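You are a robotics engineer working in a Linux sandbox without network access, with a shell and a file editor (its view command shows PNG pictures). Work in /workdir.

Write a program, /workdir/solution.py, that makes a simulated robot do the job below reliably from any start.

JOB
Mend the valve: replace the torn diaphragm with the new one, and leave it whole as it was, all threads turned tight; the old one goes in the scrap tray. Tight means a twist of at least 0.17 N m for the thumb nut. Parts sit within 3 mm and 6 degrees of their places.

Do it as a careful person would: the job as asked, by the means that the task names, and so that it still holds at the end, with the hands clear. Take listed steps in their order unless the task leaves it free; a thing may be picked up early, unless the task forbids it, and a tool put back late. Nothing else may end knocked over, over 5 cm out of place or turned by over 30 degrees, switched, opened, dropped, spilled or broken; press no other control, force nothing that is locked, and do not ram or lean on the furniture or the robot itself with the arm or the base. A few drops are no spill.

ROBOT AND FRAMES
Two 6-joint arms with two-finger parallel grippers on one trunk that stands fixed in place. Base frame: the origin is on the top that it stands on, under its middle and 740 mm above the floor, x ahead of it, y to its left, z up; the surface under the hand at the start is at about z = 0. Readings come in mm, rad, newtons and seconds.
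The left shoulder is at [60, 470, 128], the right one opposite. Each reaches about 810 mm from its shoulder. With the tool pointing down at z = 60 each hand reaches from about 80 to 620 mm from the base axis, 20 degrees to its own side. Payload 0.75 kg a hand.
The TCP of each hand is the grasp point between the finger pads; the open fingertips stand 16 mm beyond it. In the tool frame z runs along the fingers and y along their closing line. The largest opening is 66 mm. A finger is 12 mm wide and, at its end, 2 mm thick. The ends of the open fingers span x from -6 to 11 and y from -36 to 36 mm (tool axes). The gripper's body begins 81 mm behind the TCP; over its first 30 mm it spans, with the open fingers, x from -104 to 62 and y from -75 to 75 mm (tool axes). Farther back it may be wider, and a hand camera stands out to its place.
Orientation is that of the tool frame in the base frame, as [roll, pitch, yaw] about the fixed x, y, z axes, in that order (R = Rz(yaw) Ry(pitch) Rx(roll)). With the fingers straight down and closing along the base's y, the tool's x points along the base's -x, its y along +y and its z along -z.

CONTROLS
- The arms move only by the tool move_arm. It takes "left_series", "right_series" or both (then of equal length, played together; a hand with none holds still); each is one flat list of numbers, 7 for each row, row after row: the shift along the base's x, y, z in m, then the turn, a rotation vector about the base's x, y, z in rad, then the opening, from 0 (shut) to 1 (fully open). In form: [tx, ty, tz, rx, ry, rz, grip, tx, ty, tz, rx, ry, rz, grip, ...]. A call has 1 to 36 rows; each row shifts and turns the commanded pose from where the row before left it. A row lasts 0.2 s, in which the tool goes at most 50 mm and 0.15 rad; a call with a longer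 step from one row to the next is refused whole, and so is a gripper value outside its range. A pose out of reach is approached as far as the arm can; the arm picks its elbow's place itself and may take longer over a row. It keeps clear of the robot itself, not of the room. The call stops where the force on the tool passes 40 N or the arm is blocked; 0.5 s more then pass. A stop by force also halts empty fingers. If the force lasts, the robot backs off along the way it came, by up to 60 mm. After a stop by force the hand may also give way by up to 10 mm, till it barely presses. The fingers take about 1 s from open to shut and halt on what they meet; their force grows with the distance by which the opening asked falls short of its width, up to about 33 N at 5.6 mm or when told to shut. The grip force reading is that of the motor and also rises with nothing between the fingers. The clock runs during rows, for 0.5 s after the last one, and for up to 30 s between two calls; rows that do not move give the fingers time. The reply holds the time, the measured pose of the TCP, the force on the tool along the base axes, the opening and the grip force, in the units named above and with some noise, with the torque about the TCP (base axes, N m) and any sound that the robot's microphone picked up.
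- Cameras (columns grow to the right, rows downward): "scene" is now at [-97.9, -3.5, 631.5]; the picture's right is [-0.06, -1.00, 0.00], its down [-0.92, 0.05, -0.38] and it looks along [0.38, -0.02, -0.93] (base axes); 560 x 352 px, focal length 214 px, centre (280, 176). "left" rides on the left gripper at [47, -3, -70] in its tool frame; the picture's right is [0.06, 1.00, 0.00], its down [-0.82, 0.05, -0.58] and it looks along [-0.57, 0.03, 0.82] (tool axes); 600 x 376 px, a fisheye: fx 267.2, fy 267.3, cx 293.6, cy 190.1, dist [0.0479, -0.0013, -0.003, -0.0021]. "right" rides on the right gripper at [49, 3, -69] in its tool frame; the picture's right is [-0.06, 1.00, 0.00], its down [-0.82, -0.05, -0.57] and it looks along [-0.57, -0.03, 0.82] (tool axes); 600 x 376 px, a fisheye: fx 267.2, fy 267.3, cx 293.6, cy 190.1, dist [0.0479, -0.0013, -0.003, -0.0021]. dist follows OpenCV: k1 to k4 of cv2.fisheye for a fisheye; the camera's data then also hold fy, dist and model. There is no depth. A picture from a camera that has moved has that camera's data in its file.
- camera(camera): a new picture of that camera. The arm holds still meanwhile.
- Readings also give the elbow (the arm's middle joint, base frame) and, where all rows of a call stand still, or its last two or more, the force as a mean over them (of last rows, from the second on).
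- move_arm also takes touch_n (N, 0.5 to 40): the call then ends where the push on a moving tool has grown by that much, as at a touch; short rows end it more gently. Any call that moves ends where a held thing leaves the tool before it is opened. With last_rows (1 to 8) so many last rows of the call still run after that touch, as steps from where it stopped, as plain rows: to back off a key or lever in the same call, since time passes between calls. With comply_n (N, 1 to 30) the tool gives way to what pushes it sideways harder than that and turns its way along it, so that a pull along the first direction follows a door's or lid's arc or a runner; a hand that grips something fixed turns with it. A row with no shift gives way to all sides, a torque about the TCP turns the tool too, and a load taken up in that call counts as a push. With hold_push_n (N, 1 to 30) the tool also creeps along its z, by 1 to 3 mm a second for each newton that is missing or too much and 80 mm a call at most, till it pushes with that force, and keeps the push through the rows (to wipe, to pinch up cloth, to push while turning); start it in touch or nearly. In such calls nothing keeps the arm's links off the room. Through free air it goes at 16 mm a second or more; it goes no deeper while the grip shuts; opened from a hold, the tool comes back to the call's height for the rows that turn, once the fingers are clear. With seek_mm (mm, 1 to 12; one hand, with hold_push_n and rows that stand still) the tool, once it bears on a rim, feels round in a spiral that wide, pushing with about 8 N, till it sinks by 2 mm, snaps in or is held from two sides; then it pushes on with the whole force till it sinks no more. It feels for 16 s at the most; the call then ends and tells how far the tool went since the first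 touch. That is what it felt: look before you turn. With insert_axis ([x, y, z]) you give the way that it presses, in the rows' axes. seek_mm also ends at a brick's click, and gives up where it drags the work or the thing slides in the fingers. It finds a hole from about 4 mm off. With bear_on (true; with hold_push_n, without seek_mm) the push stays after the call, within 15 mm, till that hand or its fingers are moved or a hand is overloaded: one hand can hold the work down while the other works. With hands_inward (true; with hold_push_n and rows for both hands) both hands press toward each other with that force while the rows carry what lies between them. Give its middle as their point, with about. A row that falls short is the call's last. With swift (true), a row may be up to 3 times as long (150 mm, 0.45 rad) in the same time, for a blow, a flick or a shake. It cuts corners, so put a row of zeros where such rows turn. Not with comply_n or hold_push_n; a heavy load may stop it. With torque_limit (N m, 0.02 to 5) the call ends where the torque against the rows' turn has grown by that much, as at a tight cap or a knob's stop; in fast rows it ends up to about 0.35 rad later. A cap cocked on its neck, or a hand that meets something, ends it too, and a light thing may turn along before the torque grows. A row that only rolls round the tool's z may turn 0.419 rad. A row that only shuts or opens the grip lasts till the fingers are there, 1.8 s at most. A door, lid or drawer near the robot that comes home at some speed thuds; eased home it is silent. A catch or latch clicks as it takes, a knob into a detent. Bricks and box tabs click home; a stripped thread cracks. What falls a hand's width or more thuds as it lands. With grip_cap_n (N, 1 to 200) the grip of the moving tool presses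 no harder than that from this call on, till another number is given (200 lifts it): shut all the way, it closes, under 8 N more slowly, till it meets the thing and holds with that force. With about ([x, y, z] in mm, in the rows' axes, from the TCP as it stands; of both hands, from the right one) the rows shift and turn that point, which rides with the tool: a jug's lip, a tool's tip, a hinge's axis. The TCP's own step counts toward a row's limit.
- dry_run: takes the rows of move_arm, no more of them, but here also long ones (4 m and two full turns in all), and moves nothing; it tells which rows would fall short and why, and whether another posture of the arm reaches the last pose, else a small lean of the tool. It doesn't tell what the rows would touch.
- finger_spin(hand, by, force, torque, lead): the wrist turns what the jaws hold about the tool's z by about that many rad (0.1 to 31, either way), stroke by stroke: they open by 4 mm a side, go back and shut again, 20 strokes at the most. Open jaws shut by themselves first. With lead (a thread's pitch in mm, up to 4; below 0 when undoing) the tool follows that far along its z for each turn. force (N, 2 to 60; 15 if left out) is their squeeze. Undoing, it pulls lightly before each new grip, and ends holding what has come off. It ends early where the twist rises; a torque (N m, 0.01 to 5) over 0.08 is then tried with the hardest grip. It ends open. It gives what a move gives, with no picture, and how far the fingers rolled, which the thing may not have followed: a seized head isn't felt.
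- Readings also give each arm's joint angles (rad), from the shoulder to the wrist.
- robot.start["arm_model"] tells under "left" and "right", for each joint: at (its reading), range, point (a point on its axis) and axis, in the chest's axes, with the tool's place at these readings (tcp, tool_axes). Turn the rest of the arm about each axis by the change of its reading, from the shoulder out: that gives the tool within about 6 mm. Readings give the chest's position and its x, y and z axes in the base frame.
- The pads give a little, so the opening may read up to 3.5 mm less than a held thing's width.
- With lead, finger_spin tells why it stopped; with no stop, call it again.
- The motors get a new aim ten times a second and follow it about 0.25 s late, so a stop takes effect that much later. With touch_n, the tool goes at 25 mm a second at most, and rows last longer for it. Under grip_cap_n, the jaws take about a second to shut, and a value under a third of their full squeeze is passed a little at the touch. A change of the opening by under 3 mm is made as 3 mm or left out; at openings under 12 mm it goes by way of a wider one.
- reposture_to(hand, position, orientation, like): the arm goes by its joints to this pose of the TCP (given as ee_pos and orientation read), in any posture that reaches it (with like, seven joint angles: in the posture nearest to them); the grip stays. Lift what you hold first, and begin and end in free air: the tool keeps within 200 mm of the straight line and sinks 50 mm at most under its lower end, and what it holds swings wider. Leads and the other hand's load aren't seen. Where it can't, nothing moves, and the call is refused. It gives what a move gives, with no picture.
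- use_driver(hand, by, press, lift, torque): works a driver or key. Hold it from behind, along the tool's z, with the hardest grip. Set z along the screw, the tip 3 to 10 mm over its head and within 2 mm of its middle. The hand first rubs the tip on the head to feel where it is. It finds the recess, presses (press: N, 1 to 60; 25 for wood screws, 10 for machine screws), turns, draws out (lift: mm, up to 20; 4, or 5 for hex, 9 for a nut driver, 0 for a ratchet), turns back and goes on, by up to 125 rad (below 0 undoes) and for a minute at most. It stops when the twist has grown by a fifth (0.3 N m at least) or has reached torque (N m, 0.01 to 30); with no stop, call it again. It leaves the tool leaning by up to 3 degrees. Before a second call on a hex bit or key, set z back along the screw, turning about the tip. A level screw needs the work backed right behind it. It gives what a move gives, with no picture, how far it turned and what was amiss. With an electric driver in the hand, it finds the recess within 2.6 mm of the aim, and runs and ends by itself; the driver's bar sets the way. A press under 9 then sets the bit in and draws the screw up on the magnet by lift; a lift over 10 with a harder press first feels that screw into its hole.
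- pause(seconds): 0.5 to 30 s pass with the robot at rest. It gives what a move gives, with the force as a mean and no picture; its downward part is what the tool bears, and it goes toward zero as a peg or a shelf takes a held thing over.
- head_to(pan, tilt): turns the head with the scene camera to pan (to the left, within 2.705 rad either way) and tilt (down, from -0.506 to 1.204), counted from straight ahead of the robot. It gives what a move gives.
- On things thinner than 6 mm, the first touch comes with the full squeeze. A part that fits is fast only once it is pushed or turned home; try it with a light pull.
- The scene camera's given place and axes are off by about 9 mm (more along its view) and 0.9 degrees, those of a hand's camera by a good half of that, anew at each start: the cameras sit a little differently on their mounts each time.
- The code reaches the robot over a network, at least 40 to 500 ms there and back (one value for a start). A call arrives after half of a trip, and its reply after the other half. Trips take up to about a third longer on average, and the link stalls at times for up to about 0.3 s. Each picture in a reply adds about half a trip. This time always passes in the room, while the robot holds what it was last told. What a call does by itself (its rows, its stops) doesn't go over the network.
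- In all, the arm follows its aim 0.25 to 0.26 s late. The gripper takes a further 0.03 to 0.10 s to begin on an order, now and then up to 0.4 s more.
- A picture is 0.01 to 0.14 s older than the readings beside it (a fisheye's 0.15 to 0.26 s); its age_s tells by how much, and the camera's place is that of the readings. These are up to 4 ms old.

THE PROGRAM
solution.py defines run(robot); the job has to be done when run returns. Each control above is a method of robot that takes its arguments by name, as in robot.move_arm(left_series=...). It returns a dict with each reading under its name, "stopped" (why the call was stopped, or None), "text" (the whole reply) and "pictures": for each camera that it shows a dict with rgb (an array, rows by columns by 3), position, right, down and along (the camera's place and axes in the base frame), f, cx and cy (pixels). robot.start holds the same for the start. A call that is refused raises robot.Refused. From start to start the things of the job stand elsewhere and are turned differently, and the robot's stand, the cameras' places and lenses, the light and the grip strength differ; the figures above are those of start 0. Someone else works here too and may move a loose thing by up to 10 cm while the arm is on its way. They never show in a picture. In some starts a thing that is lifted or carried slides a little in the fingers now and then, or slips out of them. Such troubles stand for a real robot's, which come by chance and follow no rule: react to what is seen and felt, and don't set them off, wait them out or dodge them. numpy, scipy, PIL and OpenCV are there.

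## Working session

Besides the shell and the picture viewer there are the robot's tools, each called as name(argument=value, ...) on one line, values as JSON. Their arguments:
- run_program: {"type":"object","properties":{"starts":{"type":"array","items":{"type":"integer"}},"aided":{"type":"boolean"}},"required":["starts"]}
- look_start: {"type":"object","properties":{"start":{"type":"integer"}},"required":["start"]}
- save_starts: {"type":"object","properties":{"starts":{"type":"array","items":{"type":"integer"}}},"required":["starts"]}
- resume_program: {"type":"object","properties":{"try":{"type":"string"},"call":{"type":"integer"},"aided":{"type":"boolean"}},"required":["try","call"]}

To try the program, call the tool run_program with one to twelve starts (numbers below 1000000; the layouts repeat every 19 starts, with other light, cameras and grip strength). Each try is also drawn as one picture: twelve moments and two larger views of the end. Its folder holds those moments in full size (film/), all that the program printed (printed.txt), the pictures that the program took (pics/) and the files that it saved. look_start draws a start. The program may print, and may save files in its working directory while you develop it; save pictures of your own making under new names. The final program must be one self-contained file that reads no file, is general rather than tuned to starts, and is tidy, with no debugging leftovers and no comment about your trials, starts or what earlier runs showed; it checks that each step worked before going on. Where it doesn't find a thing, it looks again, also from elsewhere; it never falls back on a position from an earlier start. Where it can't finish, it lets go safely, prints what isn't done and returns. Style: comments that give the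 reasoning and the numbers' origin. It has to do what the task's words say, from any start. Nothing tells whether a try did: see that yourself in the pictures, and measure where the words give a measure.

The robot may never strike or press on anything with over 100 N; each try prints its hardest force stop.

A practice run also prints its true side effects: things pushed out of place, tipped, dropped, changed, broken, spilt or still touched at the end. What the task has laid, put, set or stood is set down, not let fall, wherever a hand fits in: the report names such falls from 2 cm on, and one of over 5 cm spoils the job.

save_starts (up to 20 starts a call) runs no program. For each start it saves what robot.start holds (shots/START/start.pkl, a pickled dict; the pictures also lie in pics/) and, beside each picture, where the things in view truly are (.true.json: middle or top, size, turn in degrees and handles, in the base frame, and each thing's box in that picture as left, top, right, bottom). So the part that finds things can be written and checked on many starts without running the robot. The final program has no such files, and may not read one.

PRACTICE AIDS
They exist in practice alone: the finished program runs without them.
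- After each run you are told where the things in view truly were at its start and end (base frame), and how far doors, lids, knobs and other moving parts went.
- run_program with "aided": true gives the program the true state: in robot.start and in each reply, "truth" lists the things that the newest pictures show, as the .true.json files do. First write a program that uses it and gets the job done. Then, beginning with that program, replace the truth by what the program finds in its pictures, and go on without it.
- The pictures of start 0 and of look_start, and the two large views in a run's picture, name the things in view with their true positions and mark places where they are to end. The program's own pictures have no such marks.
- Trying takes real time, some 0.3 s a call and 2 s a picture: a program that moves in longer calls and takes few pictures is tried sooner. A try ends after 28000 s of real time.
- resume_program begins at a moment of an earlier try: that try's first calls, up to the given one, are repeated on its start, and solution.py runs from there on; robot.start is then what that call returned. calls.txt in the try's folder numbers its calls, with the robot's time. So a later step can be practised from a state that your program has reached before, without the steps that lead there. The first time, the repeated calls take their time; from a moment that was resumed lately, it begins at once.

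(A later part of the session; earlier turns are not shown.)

```bash
cd /workdir/dev && ls && wc -l src/*.py
```

```text
base0.py
build.sh
dbg.py
dr.py
e1.py
ed.py
final.py
fit1.py
fit2.py
fit3.py
fit4.py
kin.py
lib.py
mont.py
mv.py
plot1.py
raw.py
res.py
res14_8.py
resume.py
slips.py
src
src_v1
src_v2
src_v3
st.py
t1.py
t10.py
t11.py
t12.py
t13.py
t14.py
t15.py
t2.py
t3.py
t4.py
t5.py
t6.py
t7.py
t8.py
t9.py
tr.sh
vis0.py
when.py
x0.py
x1.py
x2.py
x3.py
x4.py
x5.py
x6.py
   10 src/00_head.py
  128 src/10_geom.py
  253 src/20_vision.py
  239 src/30_shapes.py
  237 src/40_arm.py
  414 src/50_bench.py
  188 src/60_handling.py
  339 src/70_job.py
 1808 total
```

```bash
cd /workdir/dev && cat src/00_head.py src/10_geom.py src/20_vision.py
```

```text
"""Mend the sprinkler valve.

Undo the four thumb nuts, lift off the bonnet and the spring, put the torn diaphragm in the scrap tray,
put in the new one, and build the valve up again with every nut tight.

Everything is found by laying the outlines of simple shapes on the edges in pictures. The arms' readings
are off by millimetres and degrees, so the valve, which is screwed down, also serves as the landmark from
which each hand's camera tells where that hand truly is. Each step looks at what it has done; a part that
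has slipped or been moved is searched for, stood upright and taken again.
"""
import contextlib
import functools
import itertools

import cv2
import numpy as np
from scipy.ndimage import gaussian_filter1d
from scipy.optimize import least_squares
from scipy.spatial import ConvexHull
from scipy.spatial.transform import Rotation


class Trouble(Exception):
    """A step did not work."""


# ------------------------------------------------------------------ poses
# A pose is a 4 x 4 matrix in mm; a twist is a shift followed by a rotation vector.

DEG = np.pi / 180
inv = np.linalg.inv
norm = np.linalg.norm


def pose(shift=(0, 0, 0), turn=(0, 0, 0)):
    m = np.eye(4)
    m[:3, :3] = cv2.Rodrigues(np.array(turn, float))[0]
    m[:3, 3] = shift
    return m


def frame(origin, axes):
    return pose(origin, Rotation.from_matrix(axes).as_rotvec())


def turn_of(m):
    return Rotation.from_matrix(m[:3, :3]).as_rotvec()


def between(a, b):
    """The twist, in the parent's axes and about a's origin, that takes pose a to pose b."""
    return np.r_[b[:3, 3] - a[:3, 3], turn_of(b[:3, :3] @ a[:3, :3].T)]


def moved(m, twist):
    out = pose(turn=twist[3:]) @ m
    out[:3, 3] = m[:3, 3] + twist[:3]
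    return out


def raised(m, by):
    return pose((0, 0, by)) @ m


def backed(tool, rise):
    """The tool, drawn back along its fingers till it is this much higher."""
    return tool @ pose((0, 0, rise / tool[2, 2]))


def at_height(m, z):
    return raised(m, z - m[2, 3])


def apply(m, points):
    return np.asarray(points, float) @ m[:3, :3].T + m[:3, 3]


def upright(x, y, z=0.0, yaw=0.0):
    return pose((x, y, z), (0, 0, yaw))


def yaw_of(m):
    """The heading, taken from the y axis so that it serves parts and the tool alike."""
    return np.arctan2(-m[0, 1], m[1, 1])


def tilt_of(m):
    return np.arccos(np.clip(m[2, 2], -1, 1))


def wrap(angle, period=2 * np.pi):
    return (angle + period / 2) % period - period / 2


def tipped(yaw, tilt):
    return upright(0, 0, 0, yaw) @ pose(turn=(0, tilt, 0))


def pointing_down(point, yaw, lean=0.0):
    """The tool pose whose camera looks toward yaw; lean swings the fingertips that way."""
    return pose(point) @ tipped(yaw, np.pi - lean)


class Solid:
    """A convex body, for telling what hides what and what would bump into what."""

    def __init__(self, corners):
        self.corners = np.array(corners, float)
        self.planes = np.unique(ConvexHull(self.corners).equations.round(5), axis=0)

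    def entry(self, eye, points, margin=0.0):
        """How far (0 to 1) along each line from eye to a point the body is met; inf if not."""
        start = self.planes[:, :3] @ eye + self.planes[:, 3] - margin
        slope = (points - eye) @ self.planes[:, :3].T + 1e-9
        cross = -start / slope
        enter = np.where(slope < 0, cross, 0).max(1)
        leave = np.where(slope > 0, cross, 1).min(1)
        return np.where(enter < leave, enter, np.inf)

    def gap(self, corners):
        """The widest gap between one of the faces and a body with these corners; negative if there is none."""
        return (corners @ self.planes[:, :3].T + self.planes[:, 3]).min(0).max()


def corners_of(shape, place):
    return apply(place, np.vstack([solid.corners for solid in shape.solids]))


def drum(radius, foot, top, x=0.0, y=0.0):
    angles = np.arange(16) * np.pi / 8
    return Solid([(x + radius * np.cos(a), y + radius * np.sin(a), z)
                  for a in angles for z in (foot, top)])


def block(xs, ys, zs):
    return Solid(list(itertools.product(xs, ys, zs)))


# ----------------------------------------------------------------- seeing

YELLOW, GREEN, BLUE, RED, WOOD, PAPER, LIGHT, STRIPED, BROWN = range(9)


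def ramp(value, low, high):
    return np.clip((value - low) / (high - low), 0, 1)


class View:
    """A picture, its lens, and the pose that its camera is believed to have."""

    def __init__(self, data):
        self.pose = frame(data["position"], np.array([data["right"], data["down"], data["along"]]).T)
        self.focal = np.array([data["f"], data.get("fy", data["f"])])
        self.centre = np.array([data["cx"], data["cy"]])
        self.dist = data.get("dist")
        self.size = np.array(data["rgb"].shape[1::-1])
        self.fingers, self.hiding = [], []  # (pose in the camera's frame, solid) of what is in the way

        # The grey bench fills much of every picture, so it is the white balance: it becomes 1, 1, 1.
        rgb = data["rgb"].astype(np.float32)
        sample = cv2.blur(rgb, (5, 5))[::4, ::4].reshape(-1, 3) + 1
        if self.dist is not None:
            sample = sample[:len(sample) // 2]
        grey = sample[(sample.min(1) > 0.7 * sample.max(1))
                      & (sample.mean(1) > 0.5 * np.percentile(sample.mean(1), 90))]
        rgb /= np.median(grey if len(grey) else sample, axis=0)

        # Plain colour differences place an edge without bias ...
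        r, g, b = cv2.split(rgb)
        self.shades = [r + 0.3 * g - 1.3 * b, 2 * g - 1.3 * r - 0.7 * b, b - r, (r - g) / (r + 0.1), r - b,
                       np.maximum(r, 0.7), (r + g + b) / 3]
        # ... and ratios, which shadows leave alone, tell what a pixel belongs to (0 to 1). Yellowness
        # and redness are 0.40 and 0.13 on brass, 0.25 and 0.22 on wood, 0.09 and 0.05 on the paper.
        r, g, b = cv2.split(cv2.GaussianBlur(rgb, (0, 0), 0.8))
        most = np.maximum(np.maximum(r, g), b) + 0.1
        yellowness, redness = (np.minimum(r, g) - b) / most, (r - np.maximum(g, b)) / most
        brass = ramp(yellowness - abs(redness), 0.1, 0.2)
        self.classes = [brass,
                        ramp((g - np.maximum(r, b)) / most, 0.06, 0.18),
                        ramp((b - np.maximum(r, g)) / most, 0.15, 0.3),
                        ramp(redness, 0.3, 0.45),
                        ramp(np.minimum(yellowness, redness), 0.07, 0.12) * (1 - brass),
                        ramp((r - b) / most, 0.04, 0.08) * ramp(redness, 0.14, 0.1) * ramp(r, 0.95, 1.1),
                        ramp((r + g + b) / 3, 0.25, 0.8)]
        # Bright steel is as grey as the bench. Its narrow streaks tell it, where a plain edge has none.
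        light, disc = (r + g + b) / 3, cv2.getStructuringElement(cv2.MORPH_ELLIPSE, (9, 9))
        streaks = cv2.morphologyEx(light, cv2.MORPH_CLOSE, disc) - cv2.morphologyEx(light, cv2.MORPH_OPEN, disc)
        steel = ramp(streaks - np.median(streaks), 0.04, 0.12) * (1 - np.max(self.classes[:WOOD], axis=0))
        # Old rubber has the hue of wood, and has to stand out against the red tray as well.
        self.shades += [steel, 4 * np.clip(np.minimum(yellowness, redness), 0, 0.2)]
        self.classes += [steel, self.classes[WOOD]]
        self.bare = (abs(r - b) + abs(r - g) < 0.2 * most) & (g > 0.5) & (self.classes[PAPER] < 0.5)

    def bend(self, angle):
        return np.polyval(np.r_[self.dist[::-1], 1], angle ** 2)

    def project(self, points):
        """Points in the camera's frame to pixels."""
        if self.dist is None:
            return points[..., :2] / np.maximum(points[..., 2:], 1) * self.focal + self.centre
        radius = np.hypot(points[..., :1], points[..., 1:2]) + 1e-9
        angle = np.arctan2(radius, points[..., 2:])
        return points[..., :2] / radius * angle * self.bend(np.minimum(angle, 1.3)) * self.focal + self.centre

    def pixels(self, points):
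        return self.project(apply(inv(self.pose), points))

    def on_level(self, pixels, z):
        """Where the rays through these pixels meet the height z."""
        flat = (np.asarray(pixels, float) - self.centre) / self.focal
        radius = norm(flat, axis=-1, keepdims=True) + 1e-9
        angle = np.arctan(radius)
        if self.dist is not None:
            for _ in range(6):
                angle = radius / self.bend(angle)
        rays = np.concatenate([flat / radius * np.sin(angle), np.cos(angle)], -1) @ self.pose[:3, :3].T
        return self.pose[:3, 3] + rays * (z - self.pose[2, 3]) / np.minimum(rays[..., 2:], -0.01)

    def inside(self, pixels, border=4):
        within = ((pixels > border) & (pixels < self.size - 1 - border)).all(-1)
        if self.dist is not None:  # the fisheye's circle ends 1.17 focal lengths out
            within &= norm((pixels - self.centre) / self.focal, axis=-1) < 1.12
        return within

    def clear(self, points):
        """Which points of the camera's frame lie in the picture and not behind the hand or its load."""
        seen = self.inside(self.project(points))
        for place, solid in self.hiding:
            back = inv(place)
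            seen &= np.isinf(solid.entry(back[:3, 3], apply(back, points), 1.0))
        return seen


def blobs(mask, least):
    """The pixels of each patch in a mask, largest first."""
    count, labels, stats, _ = cv2.connectedComponentsWithStats(mask.astype(np.uint8))
    order = sorted(range(1, count), key=lambda i: -stats[i, cv2.CC_STAT_AREA])
    return [np.argwhere(labels == i)[:, ::-1] for i in order if stats[i, cv2.CC_STAT_AREA] >= least]


def sample(layers, colours, pixels):
    """For each edge point (row), the layer of its colour at several pixels (columns)."""
    out = np.zeros(pixels.shape[:2], np.float32)
    for colour in np.unique(colours):
        rows = colours == colour
        out[rows] = cv2.remap(layers[int(colour)], pixels[rows].astype(np.float32), None,
                              cv2.INTER_LINEAR, borderMode=cv2.BORDER_REPLICATE)
    return out


# An outline is an array with one row for each edge point: its place, the edge's direction,
# the direction in which its colour fades, and that colour.

def ring(eye, centre, radius, colour, side="all", fades=1, count=36):
    """A level circle; side picks the part that faces the eye (front; near, if squarely) or faces away."""
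    angles = np.arange(count) * 2 * np.pi / count
    out = np.c_[np.cos(angles), np.sin(angles), np.zeros(count)]
    points = centre + radius * out
    facing = ((eye - points) * out).sum(1) / norm(eye - points, axis=1)
    keep = {"all": facing < 2, "near": facing > 0.25, "front": facing > 0, "far": facing < 0}[side]
    return np.c_[points, np.cross((0, 0, 1), out), fades * out, np.full(count, colour)][keep]


def line(a, b, fades, colour, count):
    a, b = np.array(a, float), np.array(b, float)
    points = a + (b - a) * (np.arange(count)[:, None] + 0.5) / count
    return np.c_[points, np.tile(np.r_[(b - a) / norm(b - a), fades, colour], (count, 1))]


def flanks(eye, x, y, radius, foot, top, colour, fades=1, count=5):
    """The two sides of an upright cylinder's silhouette."""
    away = np.hypot(eye[0] - x, eye[1] - y)
    if away < 1.3 * radius:
        return np.zeros((0, 10))
    rows = []
    for way in (1, -1):
        angle = np.arctan2(eye[1] - y, eye[0] - x) + way * np.arccos(radius / away)
        out = np.array([np.cos(angle), np.sin(angle), 0])
        rows.append(line((x, y, foot) + radius * out, (x, y, top) + radius * out, fades * out, colour, count))
    return np.vstack(rows)


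def silhouette(eye, radius, foot, top, colour, count=36):
    """The border of an upright cylinder, from wherever it is seen."""
    return np.vstack([ring(eye, (0, 0, top), radius, colour, "far" if eye[2] > top else "front", count=count),
                      ring(eye, (0, 0, foot), radius, colour, "far" if eye[2] < foot else "front", count=count),
                      flanks(eye, 0, 0, radius, foot, top, colour, count=int((top - foot) / 3))])


def visible_outline(view, shape, place):
    """The outline points of a shape at this place (base frame) that the view can see."""
    to_camera = inv(view.pose) @ place
    eye = inv(to_camera)[:3, 3]
    outline = shape.outline(eye)
    seen = view.clear(apply(to_camera, outline[:, :3]))
    for solid in shape.solids:  # shrunk a little, or a body would hide its own edges
        seen &= np.isinf(solid.entry(eye, outline[:, :3], -0.4))
    return outline[seen]


def in_picture(view, outline, to_camera):
    """The outline's pixels, and its normals in the picture, pointing where the colour fades."""
    pixels, ahead, aside = (view.project(apply(to_camera, outline[:, :3] + 0.1 * step))
                            for step in (0, outline[:, 3:6], outline[:, 6:9]))
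    normals = (ahead - pixels)[:, ::-1] * (1, -1)
    normals /= norm(normals, axis=1, keepdims=True) + 1e-12
    return pixels, normals * np.sign((normals * (aside - pixels)).sum(1, keepdims=True))


def find_edges(view, outline, to_camera, reach):
    """For each outline point, the steepest fade of its colour within reach pixels along the normal."""
    pixels, normals = in_picture(view, outline, to_camera)
    steps = np.arange(-reach - 1.5, reach + 1.6, 0.5)
    profile = sample(view.shades, outline[:, 9], pixels[:, None] + normals[:, None] * steps[:, None])
    fade = -2 * gaussian_filter1d(profile, 1.4, axis=1, order=1, mode="nearest")
    best = fade[:, 3:-3].argmax(1) + 3
    before, peak, after = (fade[np.arange(len(best)), best + k] for k in (-1, 0, 1))
    found = (peak >= before) & (peak >= after) & (peak > 0.05)  # the grain makes up to 0.04 a pixel
    offset = steps[best] + 0.25 * (before - after) / np.minimum(before - 2 * peak + after, -1e-6)
    return found, (pixels + normals * offset[:, None])[found], normals[found]


def contrast(view, outline, pixels, normals, width):
    """How well the colours change across the outline (-1 to 1), for each column of trial pixels."""
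    step = width * normals[:, None]
    return (sample(view.classes, outline[:, 9], pixels - step)
            - sample(view.classes, outline[:, 9], pixels + step)).mean(0)


def search(view, shape, guess, reach, yaws=(0.0,)):
    """Slide a shape over the level at which it is guessed; give the place where its colours fit best."""
    steps = np.linspace(-reach, reach, 2 * min(12, int(reach)) + 1)
    shifts = np.array([(x, y, 0) for x in steps for y in steps])
    best, best_score = guess, 0.0
    for yaw in yaws:
        place = moved(guess, np.r_[0, 0, 0, 0, 0, yaw])
        outline = visible_outline(view, shape, place)
        if len(outline) < 8:
            continue
        _, normals = in_picture(view, outline, inv(view.pose) @ place)
        trials = view.pixels(apply(place, outline[:, :3])[:, None] + shifts)
        score = contrast(view, outline, trials, normals, 2) + contrast(view, outline, trials, normals, 5)
        if score.max() > best_score:
            best, best_score = pose(shifts[score.argmax()]) @ place, score.max()
    return best


def refine(sightings, twist, spread, reach):
    """Robust Gauss-Newton steps that lay outlines on the edges found near them.

    sightings holds (view, outline, twist -> pose in the camera's frame); spread is how far each
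    entry of the twist is expected to lie from zero. Gives the twist and the share of points that fit.
    """
    edges = [find_edges(view, outline, to_camera(twist), reach) for view, outline, to_camera in sightings]

    def misfit(t):
        return np.concatenate([((view.project(apply(to_camera(t), outline[found, :3])) - pixels) * normals).sum(1)
                               for (view, outline, to_camera), (found, pixels, normals) in zip(sightings, edges)])

    error = misfit(twist)
    slopes = np.array([(misfit(twist + 1e-3 * step) - error) * 1e3 for step in np.diag(spread)]).T
    step = np.zeros(len(twist))
    for scale in np.geomspace(reach / 2, max(0.35, reach / 6), 6):
        # Neighbouring edge points err together, so each counts as if good to 0.7 pixel only.
        weighted = slopes.T / (1 + ((error + slopes @ step) / scale) ** 2) / max(0.7, scale) ** 2
        step = -np.linalg.solve(weighted @ slopes + np.eye(len(twist)), weighted @ error + twist / spread)
    twist = twist + step * spread
    view, outline, to_camera = sightings[0]
    rough = 1.0 if outline[0, 9] == STRIPED else 0.45  # mm by which a coil, or a knurl, departs from its outline
    tolerance = max(0.9, rough * view.focal[0] / norm(to_camera(twist)[:3, 3]))
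    return twist, (abs(misfit(twist)) < tolerance).sum() / sum(len(outline) for _, outline, _ in sightings)


def fit(views, shape, guess, spread, reaches=(6, 4, 3, 2)):
    """The place of a shape near the guess, and the share of its visible outline that is found there."""
    spread = np.array(spread, float)
    twist, share = np.zeros(6), 0.0
    for reach in reaches:
        sightings = [(view, visible_outline(view, shape, moved(guess, twist)),
                      lambda t, back=inv(view.pose): back @ moved(guess, t)) for view in views]
        sightings = [sighting for sighting in sightings if len(sighting[1]) >= 12]
        if not sightings:
            return guess, 0.0
        twist, share = refine(sightings, twist, spread, reach)
    return moved(guess, twist), share


def best_first(fits):
    return sorted(fits, key=lambda place_and_share: -place_and_share[1])
```

```bash
cd /workdir/dev && cat src/30_shapes.py src/40_arm.py
```

```text
# ----------------------------------------------------------------- shapes
# Sizes in mm, measured by fitting these outlines to hand camera pictures from several sides.

STUDS = [(42.0, 42.0), (-42.0, -42.0), (42.0, -42.0), (-42.0, 42.0)]  # crosswise, as a flange is done up
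BODY_TOP = 70.0
NUT_SEAT = 78.0
STUD_TOP = 91.0
TIPS = 16.0  # the fingertips stand this far beyond the TCP
WIDEST = 66.0
SIDES = np.array([(1, 0, 0), (0, 1, 0), (-1, 0, 0), (0, -1, 0)])


def finger_outline(opening):
    """Three straight edges of each finger in the tool frame: its end, its far side and its back."""
    rows = []
    for way in (1, -1):
        def at(x, out, z):
            return x, way * (opening / 2 + out), z
        rows += [line(at(6.5, 0.07, 16.2), at(-0.5, -0.04, 15.9), (0, way, 0), LIGHT, 8),
                 line(at(-2.0, 0.15, 13.9), at(-23.0, 6.1, -44.5), (0, way, 0), LIGHT, 24),
                 line(at(9.0, 3.3, 13.15), at(15.3, 16.7, -17.65), (-1, -way, 0), LIGHT, 20)]
    return np.vstack(rows)


@functools.lru_cache(maxsize=None)
def finger_solids(opening):
    blade = [(-1.3, 0, 16), (8.3, 0, 16), (-1.3, 2, 16), (8.4, 2, 16), (-28, 7.5, -58), (35, 7.5, -58),
             (-10, 21, -27), (17, 21, -27), (-28, 34, -58), (30, 34, -58)]
    knuckle = list(itertools.product((15, 34), (6, 36), (-62, -36)))
    return [Solid([(x, way * (opening / 2 + out), z) for x, out, z in corners])
            for way in (1, -1) for corners in (blade, knuckle)]


def square(eye, half, foot, top, colour, fades=1, corner=6):
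    """The silhouette of a square slab: the lower edge of the sides that show, else the upper one."""
    rows = []
    if eye[2] < foot:
        foot, top = top, foot
    for out in SIDES:
        middle = half * out + (0, 0, foot if eye @ out > half else top)
        along = (half - corner) * np.cross(out, (0, 0, 1))
        rows.append(line(middle - along, middle + along, fades * out, colour, 20))
    return np.vstack(rows)


# A shape's origin is the middle of its foot. period is the turn after which it looks the same (0 if
# it is round), and middle the height about which its colour lies. The pads take it grip_height above
# its foot, where it has this width. rests are the tilts, in degrees, at which it can lie on a level top.

class Nut:
    name, colour, period, middle, rests = "thumb nut", YELLOW, 0, 10.0, (0, 47, 90, 180)
    radius, height, grip_height, width = 12.4, 15.0, 10.0, 23.0
    solids = [drum(radius, 5, height), drum(7, 0, 5)]

    @staticmethod
    def outline(eye):
        # Brass on brass shows no edge, so each part's border counts only where the other is not behind it.
        head, collar = silhouette(eye, 12.4, 5, 15, YELLOW, 48), silhouette(eye, 7, 0, 5, YELLOW, 24)
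        rows = [own[np.isinf(other.entry(eye, 2 * own[:, :3] - eye, 0.5))]
                for own, other in zip((collar, head), Nut.solids)]
        if abs(eye[2] - 10) > 0.4 * norm(eye[:2]):
            rows.append(ring(eye, (0, 0, 15 if eye[2] > 10 else 0), 3.0, YELLOW, fades=-1, count=14))
        return np.vstack(rows)


class Bonnet:
    name, colour, period, middle, rests = "bonnet", GREEN, 90 * DEG, 8.0, (0, 121)
    radius, height, grip_height, width = 76.0, 72.0, 50.0, 29.5
    solids = [block((-54, 54), (-54, 54), (0, 8)), drum(24, 8, 34), drum(15, 34, height)]

    @staticmethod
    def outline(eye):
        return np.vstack([square(eye, 54, 0.3, 7.8, GREEN), ring(eye, (0, 0, 45.4), 15, YELLOW, "near"),
                          ring(eye, (0, 0, 60.4), 15, YELLOW, "near", -1)])


class Spring:
    name, colour, period, middle, rests = "spring", STRIPED, 0, 13.0, (0, 90)
    radius, height, grip_height, width = 11.0, 26.0, 14.0, 20.0
    solids = [drum(10.7, 0.5, 25.5)]

    @staticmethod
    def outline(eye):
        return silhouette(eye, 10.7, 0.8, 25.2, STRIPED)


class NewDiaphragm:
    name, colour, period, middle, rests = "new diaphragm", BLUE, 0, 3.0, (0, 140, 180)
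    radius, height, grip_height, width = 29.0, 24.0, 13.0, 14.0
    solids = [drum(radius, 0, 6), drum(7, 6, height)]

    @classmethod
    def outline(cls, eye):
        face, back = (6, 2) if eye[2] > 3 else (0, 4)
        return np.vstack([ring(eye, (0, 0, face), 28.65, cls.colour, "far", count=60),
                          ring(eye, (0, 0, back), 28.65, cls.colour, "front", count=60),
                          ring(eye, (0, 0, 6), 7, cls.colour, "front", -1, 24),
                          ring(eye, (0, 0, 24), 7, LIGHT, "far", count=24)])


class TornDiaphragm(NewDiaphragm):
    name, colour = "torn diaphragm", BROWN


class Tray:
    name, colour, period = "scrap tray", RED, 90 * DEG
    radius, height, floor = 85.0, 22.0, 4.0
    solids = [Solid(apply(upright(0, 0, 0, k * period), block((54, 60), (-60, 60), (0, 22)).corners))
              for k, period in enumerate([period] * 4)]

    @staticmethod
    def outline(eye):
        return square(eye, 59.8, 0, 22, RED, corner=12)


class Leaflet:
    """An A3 sheet on an easel; its origin is the middle of the sheet's foot, and it leans toward x."""

    name, colour = "leaflet", PAPER
    solids = [Solid([(x, y, z) for x, z in ((0, 0), (135, 265), (193, 0)) for y in (-210, 210)])]
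    sheet = [(135 * k, y, 265 * k) for k in np.linspace(0.03, 0.4, 6) for y in range(-200, 201, 20)]

    @staticmethod
    def outline(eye):
        return np.vstack([line((0, -205, 0), (0, 205, 0), (-1, 0, 0), PAPER, 40)]
                         + [line((0, 210 * way, 0), (68, 210 * way, 133), (0, way, 0), PAPER, 20) for way in (1, -1)])


class Body:
    """The valve's body, its pipes (along y) and the board that they are screwed to."""

    pipes = block((-28, 28), (-134, 134), (11, 62))
    solids = [block((-54, 54), (-54, 54), (58, BODY_TOP)), pipes, block((-50, 50), (-130, 130), (0, 11)),
              *(drum(2.9, BODY_TOP, STUD_TOP, x, y) for x, y in STUDS)]

    @staticmethod
    def outline(eye):
        rows = [square(eye, 54, 57.8, 69.7, LIGHT, -1)]
        for out in SIDES:
            middle, along = (50, 130, 0) * out, (45, 120, 0) * np.cross(out, (0, 0, 1))
            # Where the board's side shows, its upper and lower edge can't be told apart.
            if (eye - middle) @ out < 8:
                rows.append(line(middle - along + (0, 0, 11), middle + along + (0, 0, 11), out, WOOD, 24))
        for x, y in STUDS:
            rows += [flanks(eye, x, y, 2.9, 72, 85, LIGHT, count=8),
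                     ring(eye, (x, y, STUD_TOP), 2.2, LIGHT, "far", count=16),
                     ring(eye, (x, y, BODY_TOP), 2.9, LIGHT, "near", count=16)]
        return np.vstack(rows)


class Stand:
    """The robot's own fixed parts: the arms' feet, and the camera's mast, which leans back."""

    solids = [drum(47, 0, 68), drum(32, 68, 124),
              Solid([(x + dx, y, z) for x, z in ((0, 124), (-150, 500)) for dx in (-18, 18) for y in (-16, 16)]),
              *(solid for y in (470, -470) for solid in (drum(108, 0, 18, 60, y), drum(75, 18, 150, 60, y),
                                                         block((-150, 0), (y - 55, y + 55), (0, 60))))]


class Assembly:
    """Several shapes, each at its place in a common frame."""

    def __init__(self, members):
        self.members = members
        self.solids = [Solid(apply(place, solid.corners)) for shape, place in members for solid in shape.solids]

    def outline(self, eye):
        rows = []
        for shape, place in self.members:
            own = shape.outline(apply(inv(place), eye))
            turn = place[:3, :3].T
            rows.append(np.c_[apply(place, own[:, :3]), own[:, 3:6] @ turn, own[:, 6:9] @ turn, own[:, 9]])
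        return np.vstack(rows)


class Valve(Assembly):
    name, colour, period, radius = "valve", GREEN, 180 * DEG, 76.0

    def __init__(self):
        super().__init__([(Body, np.eye(4)), (Bonnet, upright(0, 0, BODY_TOP))]
                         + [(Nut, upright(x, y, NUT_SEAT)) for x, y in STUDS])


def sightings(view, shape, level, spread=(10, 10, 3, 0.005, 0.005, 0.1)):
    """Every place where the shape stands on the bench, with its share of fitting edges, best first.

    level is about the height at which its colour shows. The leaflet's drawings have the same colours,
    but not the size and the perspective that the real things would have there.
    """
    found = []
    for blob in blobs(view.classes[shape.colour] > 0.5, 10)[:12]:
        middle = view.on_level(blob.mean(0), level)
        if norm(middle) < 700:
            yaws = np.arange(0, shape.period + DEG, 6 * DEG)
            guess = search(view, shape, upright(*middle[:2]), min(24, shape.radius), yaws)
            found.append(fit([view], shape, guess, spread, (8, 6, 4, 3, 2)))
    return best_first(found)


def leaflet_sightings(view):
    """The same for the leaflet: any straight border of paper may be its foot, from either corner on."""
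    found = []
    for border in cv2.findContours((view.classes[PAPER] > 0.5).astype(np.uint8), cv2.RETR_LIST,
                                   cv2.CHAIN_APPROX_SIMPLE)[-2]:
        corners = view.on_level(cv2.approxPolyDP(border, 2, True)[:, 0], 0)
        for a, b in zip(corners, np.roll(corners, 1, 0)):
            if 70 < norm(b - a) < 480 and norm(a) < 750:
                yaw = np.arctan2(a[0] - b[0], b[1] - a[1])
                for end, way in ((a, 1), (b, -1)):
                    guess = upright(*end, yaw) @ pose((0, 210 * way, 0))
                    place, share = fit([view], Leaflet, guess, (30, 30, 10, 0.02, 0.02, 0.1), (10, 8, 6, 4, 3))
                    share *= view.inside(view.pixels(apply(place, Leaflet.outline(None)[:, :3]))).mean()
                    sheet = view.pixels(apply(place, Leaflet.sheet))
                    paper = sample(view.classes, np.array([PAPER]), sheet[None])[0] * view.inside(sheet)
                    found.append((place, share * min(1, paper.mean() / 0.6)))  # drawings cover the rest
    return best_first(found)


def best_of(found, least_share):
    return found[0][0] if found and found[0][1] > least_share else None


def mount_from_fingers(shots, given):
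    """The camera's true pose in the tool frame, from pictures of the fingers at known openings."""
    steps = np.arange(-16, 16.1, 2)
    shifts = np.array(list(itertools.product(steps, repeat=3)))
    score = 0
    for opening, view in shots:
        outline = finger_outline(opening)
        _, normals = in_picture(view, outline, inv(given))
        trials = view.project(apply(inv(given), outline[:, None, :3] - shifts))
        score = score + contrast(view, outline, trials, normals, 3) + contrast(view, outline, trials, normals, 6)
    twist = np.r_[shifts[score.argmax()], 0, 0, 0]
    sightings = [(view, finger_outline(opening), lambda t: inv(moved(given, t))) for opening, view in shots]
    for reach in (8, 5, 3, 2):
        twist, share = refine(sightings, twist, np.array([5, 5, 5, 0.01, 0.01, 0.01]), reach)
    return moved(given, twist), share


# -------------------------------------------------------------------- arms

JOINTS = [0, 1, 3, 4, 5, 6]  # the third of the seven readings is a fixed joint
# Friction, from creeping each joint to and fro (rad): how far the command must lead before the
# joint follows, and how far off it lands once it has broken loose.
SLACK = np.array([3, 10, 6, 4, 5, 3]) * 1e-3
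SCATTER = np.array([1, 3, 1.6, 2.5, 2.5, 2]) * 1e-3
STILL = np.zeros(6)
UP = np.eye(6)[2]
FINE = np.array([0.5, 0.5, 1.2, 0.7 * DEG, 0.7 * DEG, 0.7 * DEG])
WRIST = (0, 0, -200)  # in the tool frame
STRETCH = 588.0  # from shoulder to wrist; at 606 mm the elbow would be straight
MOST_LEAN = 42 * DEG  # at 50 degrees the hand's housing would be down at the fingertips' level
MOST_ROLL = 170 * DEG  # the last joint's stop comes at 175 degrees


class Arm:
    """One arm. Its poses are true ones: the readings plus the errors that its camera has shown."""

    def __init__(self, robot, side):
        self.robot, self.side, self.reading = robot, side, robot.start
        model = robot.start["arm_model"][side]
        chest = frame(robot.start["chest position"], np.array(robot.start["chest axes"]).T)
        self.zero = np.array(model["at"])[JOINTS]
        self.limits = np.array(model["range"])[JOINTS]
        self.points = apply(chest, model["point"])[JOINTS]
        axes = np.array(model["axis"])[JOINTS] @ chest[:3, :3].T
        self.axes = axes / norm(axes, axis=1, keepdims=True)
        self.zero_tool = chest @ frame(model["tcp"], np.array(model["tool_axes"]).T)
        self.shoulder = self.points[1]
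        self.given_mount = inv(self.read_pose()) @ View(robot.start["pictures"][side]).pose
        self.mount = self.given_mount
        self.fixes = []  # (joint readings, true tool pose) from each good look at the valve
        self.joint_error = np.zeros(6)
        self.stand_error = np.zeros(6)
        self.local_error = np.zeros(6)  # what the nearest fix showed beyond these two
        self.opening = WIDEST
        self.load, self.hold = None, None  # the thing in the fingers, and its pose in the tool frame
        self.lead = np.zeros(6)  # where in its slack each joint's command is thought to be
        self.joints = self.zero
        # The robot starts commanded straight down and sags by under a degree from there.
        self.commanded_axis = np.array([0.0, 0.0, -1.0])
        self.note(robot.start)

    def read(self, name):
        return np.array(self.reading[f"{self.side}_{name}"], float)

    @property
    def width(self):
        return float(self.read("width"))

    def read_pose(self):
        return pose(self.read("ee_pos"), Rotation.from_euler("xyz", self.read("orientation")).as_rotvec())

    def note(self, reply):
        self.reading = reply
        self.joints = self.solve(self.read_pose(), self.read("joint angles")[JOINTS])
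        axis = self.read_pose()[:3, 2]
        if reply.get("stopped") or norm(axis - self.commanded_axis) > 0.08:  # a stop resets the command
            self.commanded_axis, self.lead = axis, np.zeros(6)
        return reply.get("stopped")

    def chain(self, joints):
        """The tool's pose and the Jacobian at these joint angles."""
        link, axes, points = np.eye(4), [], []
        for axis, point, angle in zip(self.axes, self.points, joints - self.zero):
            axes.append(link[:3, :3] @ axis)
            points.append(apply(link, point))
            link = link @ pose(point, axis * angle) @ pose(-point)
        tool = link @ self.zero_tool
        return tool, np.c_[np.cross(axes, tool[:3, 3] - points), axes].T

    def solve(self, target, joints):
        """The joint angles near these that give the pose, or come closest to it."""
        weight = np.array([1, 1, 1, 200, 200, 200])
        for _ in range(40):
            tool, jacobian = self.chain(joints)
            error, jacobian = between(tool, target) * weight, jacobian * weight[:, None]
            if norm(error) < 0.01:
                break
            step = np.linalg.solve(jacobian.T @ jacobian + 20 * np.eye(6), jacobian.T @ error)
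            joints = joints + step / max(1, abs(step).max() / 0.4)
        return joints

    def modelled(self, joints):
        return moved(self.chain(joints + self.joint_error)[0], self.stand_error)

    @property
    def tool(self):
        return moved(self.modelled(self.joints), self.local_error)

    def learn(self, true_tool):
        """Fit an offset of each joint and a shift of the stand to all the fixes so far."""
        self.fixes = [fix for fix in self.fixes if norm(fix[0] - self.joints) > 0.1] + [(self.joints, true_tool)]
        expected = np.array([0.03, 0.02, 0.02, 0.05, 0.05, 0.05, 15, 15, 5])
        noise = np.array([0.7, 0.7, 0.7, 0.005, 0.005, 0.005])
        for _ in range(2):
            errors = np.r_[self.joint_error, self.stand_error[:3]]
            slopes = [np.c_[self.chain(joints + self.joint_error)[1], np.eye(6, 3)] / noise[:, None]
                      for joints, _ in self.fixes]
            misfits = [between(self.modelled(joints), tool) / noise for joints, tool in self.fixes]
            errors += np.linalg.lstsq(np.vstack(slopes + [np.diag(1 / expected)]),
                                      np.concatenate(misfits + [-errors / expected]), rcond=None)[0]
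            self.joint_error, self.stand_error = errors[:6], np.r_[errors[6:], 0, 0, 0]
        self.recall(self.joints)

    def recall(self, joints):
        if self.fixes:
            joints, tool = min(self.fixes, key=lambda fix: norm((fix[0] - joints) * (3, 3, 3, 1, 1, 1)))
            self.local_error = between(self.modelled(joints), tool)

    def bearing(self, point):
        return np.arctan2(point[1] - self.shoulder[1], point[0] - self.shoulder[0])

    def heading(self, tool):
        """The tool's yaw, counted so that it is continuous over the wrist's range."""
        bearing = self.bearing(apply(tool, WRIST))
        return bearing + wrap(yaw_of(tool) - bearing)

    def posture(self, target):
        """The joint readings at which the tool would truly be at the target."""
        bearing = self.bearing(apply(target, WRIST))
        waist = self.zero[0] + self.axes[0, 2] * wrap(bearing - self.bearing(apply(self.zero_tool, WRIST)))
        roll = -np.sign(self.axes[5] @ self.zero_tool[:3, 2]) * (self.heading(target) - bearing)
        target = moved(target, -self.stand_error - self.local_error)
        return self.solve(target, np.array([waist, 0.3, 1.3, 0, 1.4, roll])) - self.joint_error

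    def within_reach(self, target):
        """The pose, drawn in toward the shoulder as far as the arm's length needs."""
        arm = apply(target, WRIST) - self.shoulder - self.stand_error[:3]
        excess = 1 - np.sqrt(max(STRETCH ** 2 - arm[2] ** 2, 0)) / norm(arm[:2])
        return pose(-max(excess, 0) * arm * (1, 1, 0)) @ target

    def reaches(self, target, spare=0):
        arm = apply(target, WRIST) - self.shoulder - self.stand_error[:3]
        if norm(arm) > STRETCH - spare or norm(arm[:2]) < 170 or np.pi - tilt_of(target) > MOST_LEAN + 2 * DEG:
            return False
        joints = self.posture(target)  # a straight wrist would make the forearm whirl round
        return joints[4] > 0.35 and (abs(joints - self.limits.mean(1)) < np.ptp(self.limits, 1) / 2 - 0.2).all()

    def path(self, start, end, pace):
        """Poses along a straight line, pace mm and at most the allowed 0.15 rad apart."""
        spin = self.heading(end) - self.heading(start)
        way = between(moved(start, np.r_[0, 0, 0, 0, 0, spin]), end)
        count = int(max(norm(way[:3]) / pace, (abs(spin) + norm(way[3:])) / 0.145)) + 1
        own_tilt = end[:3, :3].T @ way[3:]
        return [moved(start, np.r_[way[:3], 0, 0, spin] * k) @ pose(turn=own_tilt * k)
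                for k in np.linspace(0, 1, count + 1)]

    def play(self, twists, **options):
        """One move_arm call with a row for each twist; gives the reason if it was stopped."""
        for twist in twists:
            self.commanded_axis = apply(pose(turn=twist[3:]), self.commanded_axis)
        rows = [np.r_[twist[:3] / 1000, twist[3:], self.opening / WIDEST] for twist in twists]
        stopped = self.note(self.robot.move_arm(**{f"{self.side}_series": np.concatenate(rows).tolist()}, **options))
        if self.load:
            self.load.place = self.tool @ self.hold
            if self.width < 3 or "left the tool" in (stopped or ""):
                thing, self.load = self.load, None
                thing.lose()
                raise Trouble(f"the {thing.shape.name} slipped out of the fingers")
        return stopped

    def grip(self, opening):
        self.opening = opening
        self.play([STILL] * 2)
        return self.width

    def roll(self, angle, step=0.41, **options):
        """Let the fingers get to their opening, then turn the last joint alone, anticlockwise seen from above."""
        count, before = int(abs(angle) / step) + 1, self.read_pose()
        stopped = self.play([STILL] + [np.r_[0, 0, 0, -self.commanded_axis * angle / count]] * count, **options)
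        if self.opening and not stopped:  # a free hand that wobbles shows how far off the axis was
            wobble, chord = complex(*(self.read_pose() - before)[:2, 2]), 1 - np.exp(-1j * angle)
            off = wobble * chord.conjugate() / (abs(chord) ** 2 + 0.5)
            self.commanded_axis = self.commanded_axis + (off.real, off.imag, 0)
            self.commanded_axis /= norm(self.commanded_axis)
        return stopped

    def shift(self, change, pace):
        """Move the command by these joint angles, along a straight line, pace mm a row."""
        path = self.path(self.chain(self.joints)[0], self.chain(self.joints + change)[0], pace)
        twists = [between(a, b) for a, b in zip(path, path[1:])] + [STILL]  # pictures are 0.26 s old
        self.lead = np.clip(self.lead + change, -SLACK, SLACK)
        return any(self.play(twists[first:first + 36]) for first in range(0, len(twists), 36))

    def past_slack(self, change, chosen):
        return change + 0.7 * (np.sign(change) * SLACK - self.lead) * chosen

    def go(self, target, pace=30):
        change = self.posture(target) - self.joints
        if self.shift(self.past_slack(change, abs(change) > SLACK), pace):
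            raise Trouble(f"the {self.side} arm was stopped: {self.reading['stopped']}")

    def settle(self, target, tolerance=FINE, tries=12):
        """Nudge the tool onto the target, moving only those joints that help more than they scatter."""
        for attempt in range(tries + 1):
            error = between(self.tool, target) / tolerance
            if abs(error).max() < 1 or attempt == tries:
                break
            jacobian = self.chain(self.joints)[1] / tolerance[:, None]
            plans = []
            for chosen in np.array(list(itertools.product((False, True), repeat=6))[1:]):
                change = np.zeros(6)
                change[chosen] = np.linalg.lstsq(jacobian[:, chosen], error, rcond=None)[0]
                cost = ((error - jacobian @ change) ** 2).sum() + 0.5 * ((jacobian * SCATTER)[:, chosen] ** 2).sum()
                plans.append((cost, self.past_slack(change, chosen)))
            # Free joints show up to 7 N of friction; more means that the hand bears on something.
            if self.shift(min(plans, key=lambda plan: plan[0])[1], 10) or norm(self.read("wrist_force")) > 12:
                break
        TRACE("settle", attempt, dg(error * tolerance))
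        return abs(error).max() < 1

    def lower(self, free, most):
        """Sink by most mm, or till something bears the hand once it has sunk by free mm.

        The shoulder is about level with the work, so turning it alone moves the fingers straight
        down, while the other joints stay stuck where they were settled.
        """
        top, force = self.tool[2, 3], self.read("wrist_force")[2]
        for _ in range(int(most / 2) + 10):
            sunk, push = top - self.tool[2, 3], self.read("wrist_force")[2] - force
            TRACE("  lower", sunk, push, self.tool[:2, 3])
            # Taking up the shoulder's friction reads as about 5 N.
            if sunk > most or push > (9 if sunk > free else 22):
                break
            if self.shift(np.eye(6)[1] * -2 / self.chain(self.joints)[1][2, 1], 10):
                break
        return top - self.tool[2, 3]

    def look(self):
        view = View(self.robot.camera(camera=self.side)["pictures"][self.side])
        view.pose = self.tool @ self.mount
        view.fingers = view.hiding = [(inv(self.mount), solid) for solid in finger_solids(round(self.width))]
        return view
```

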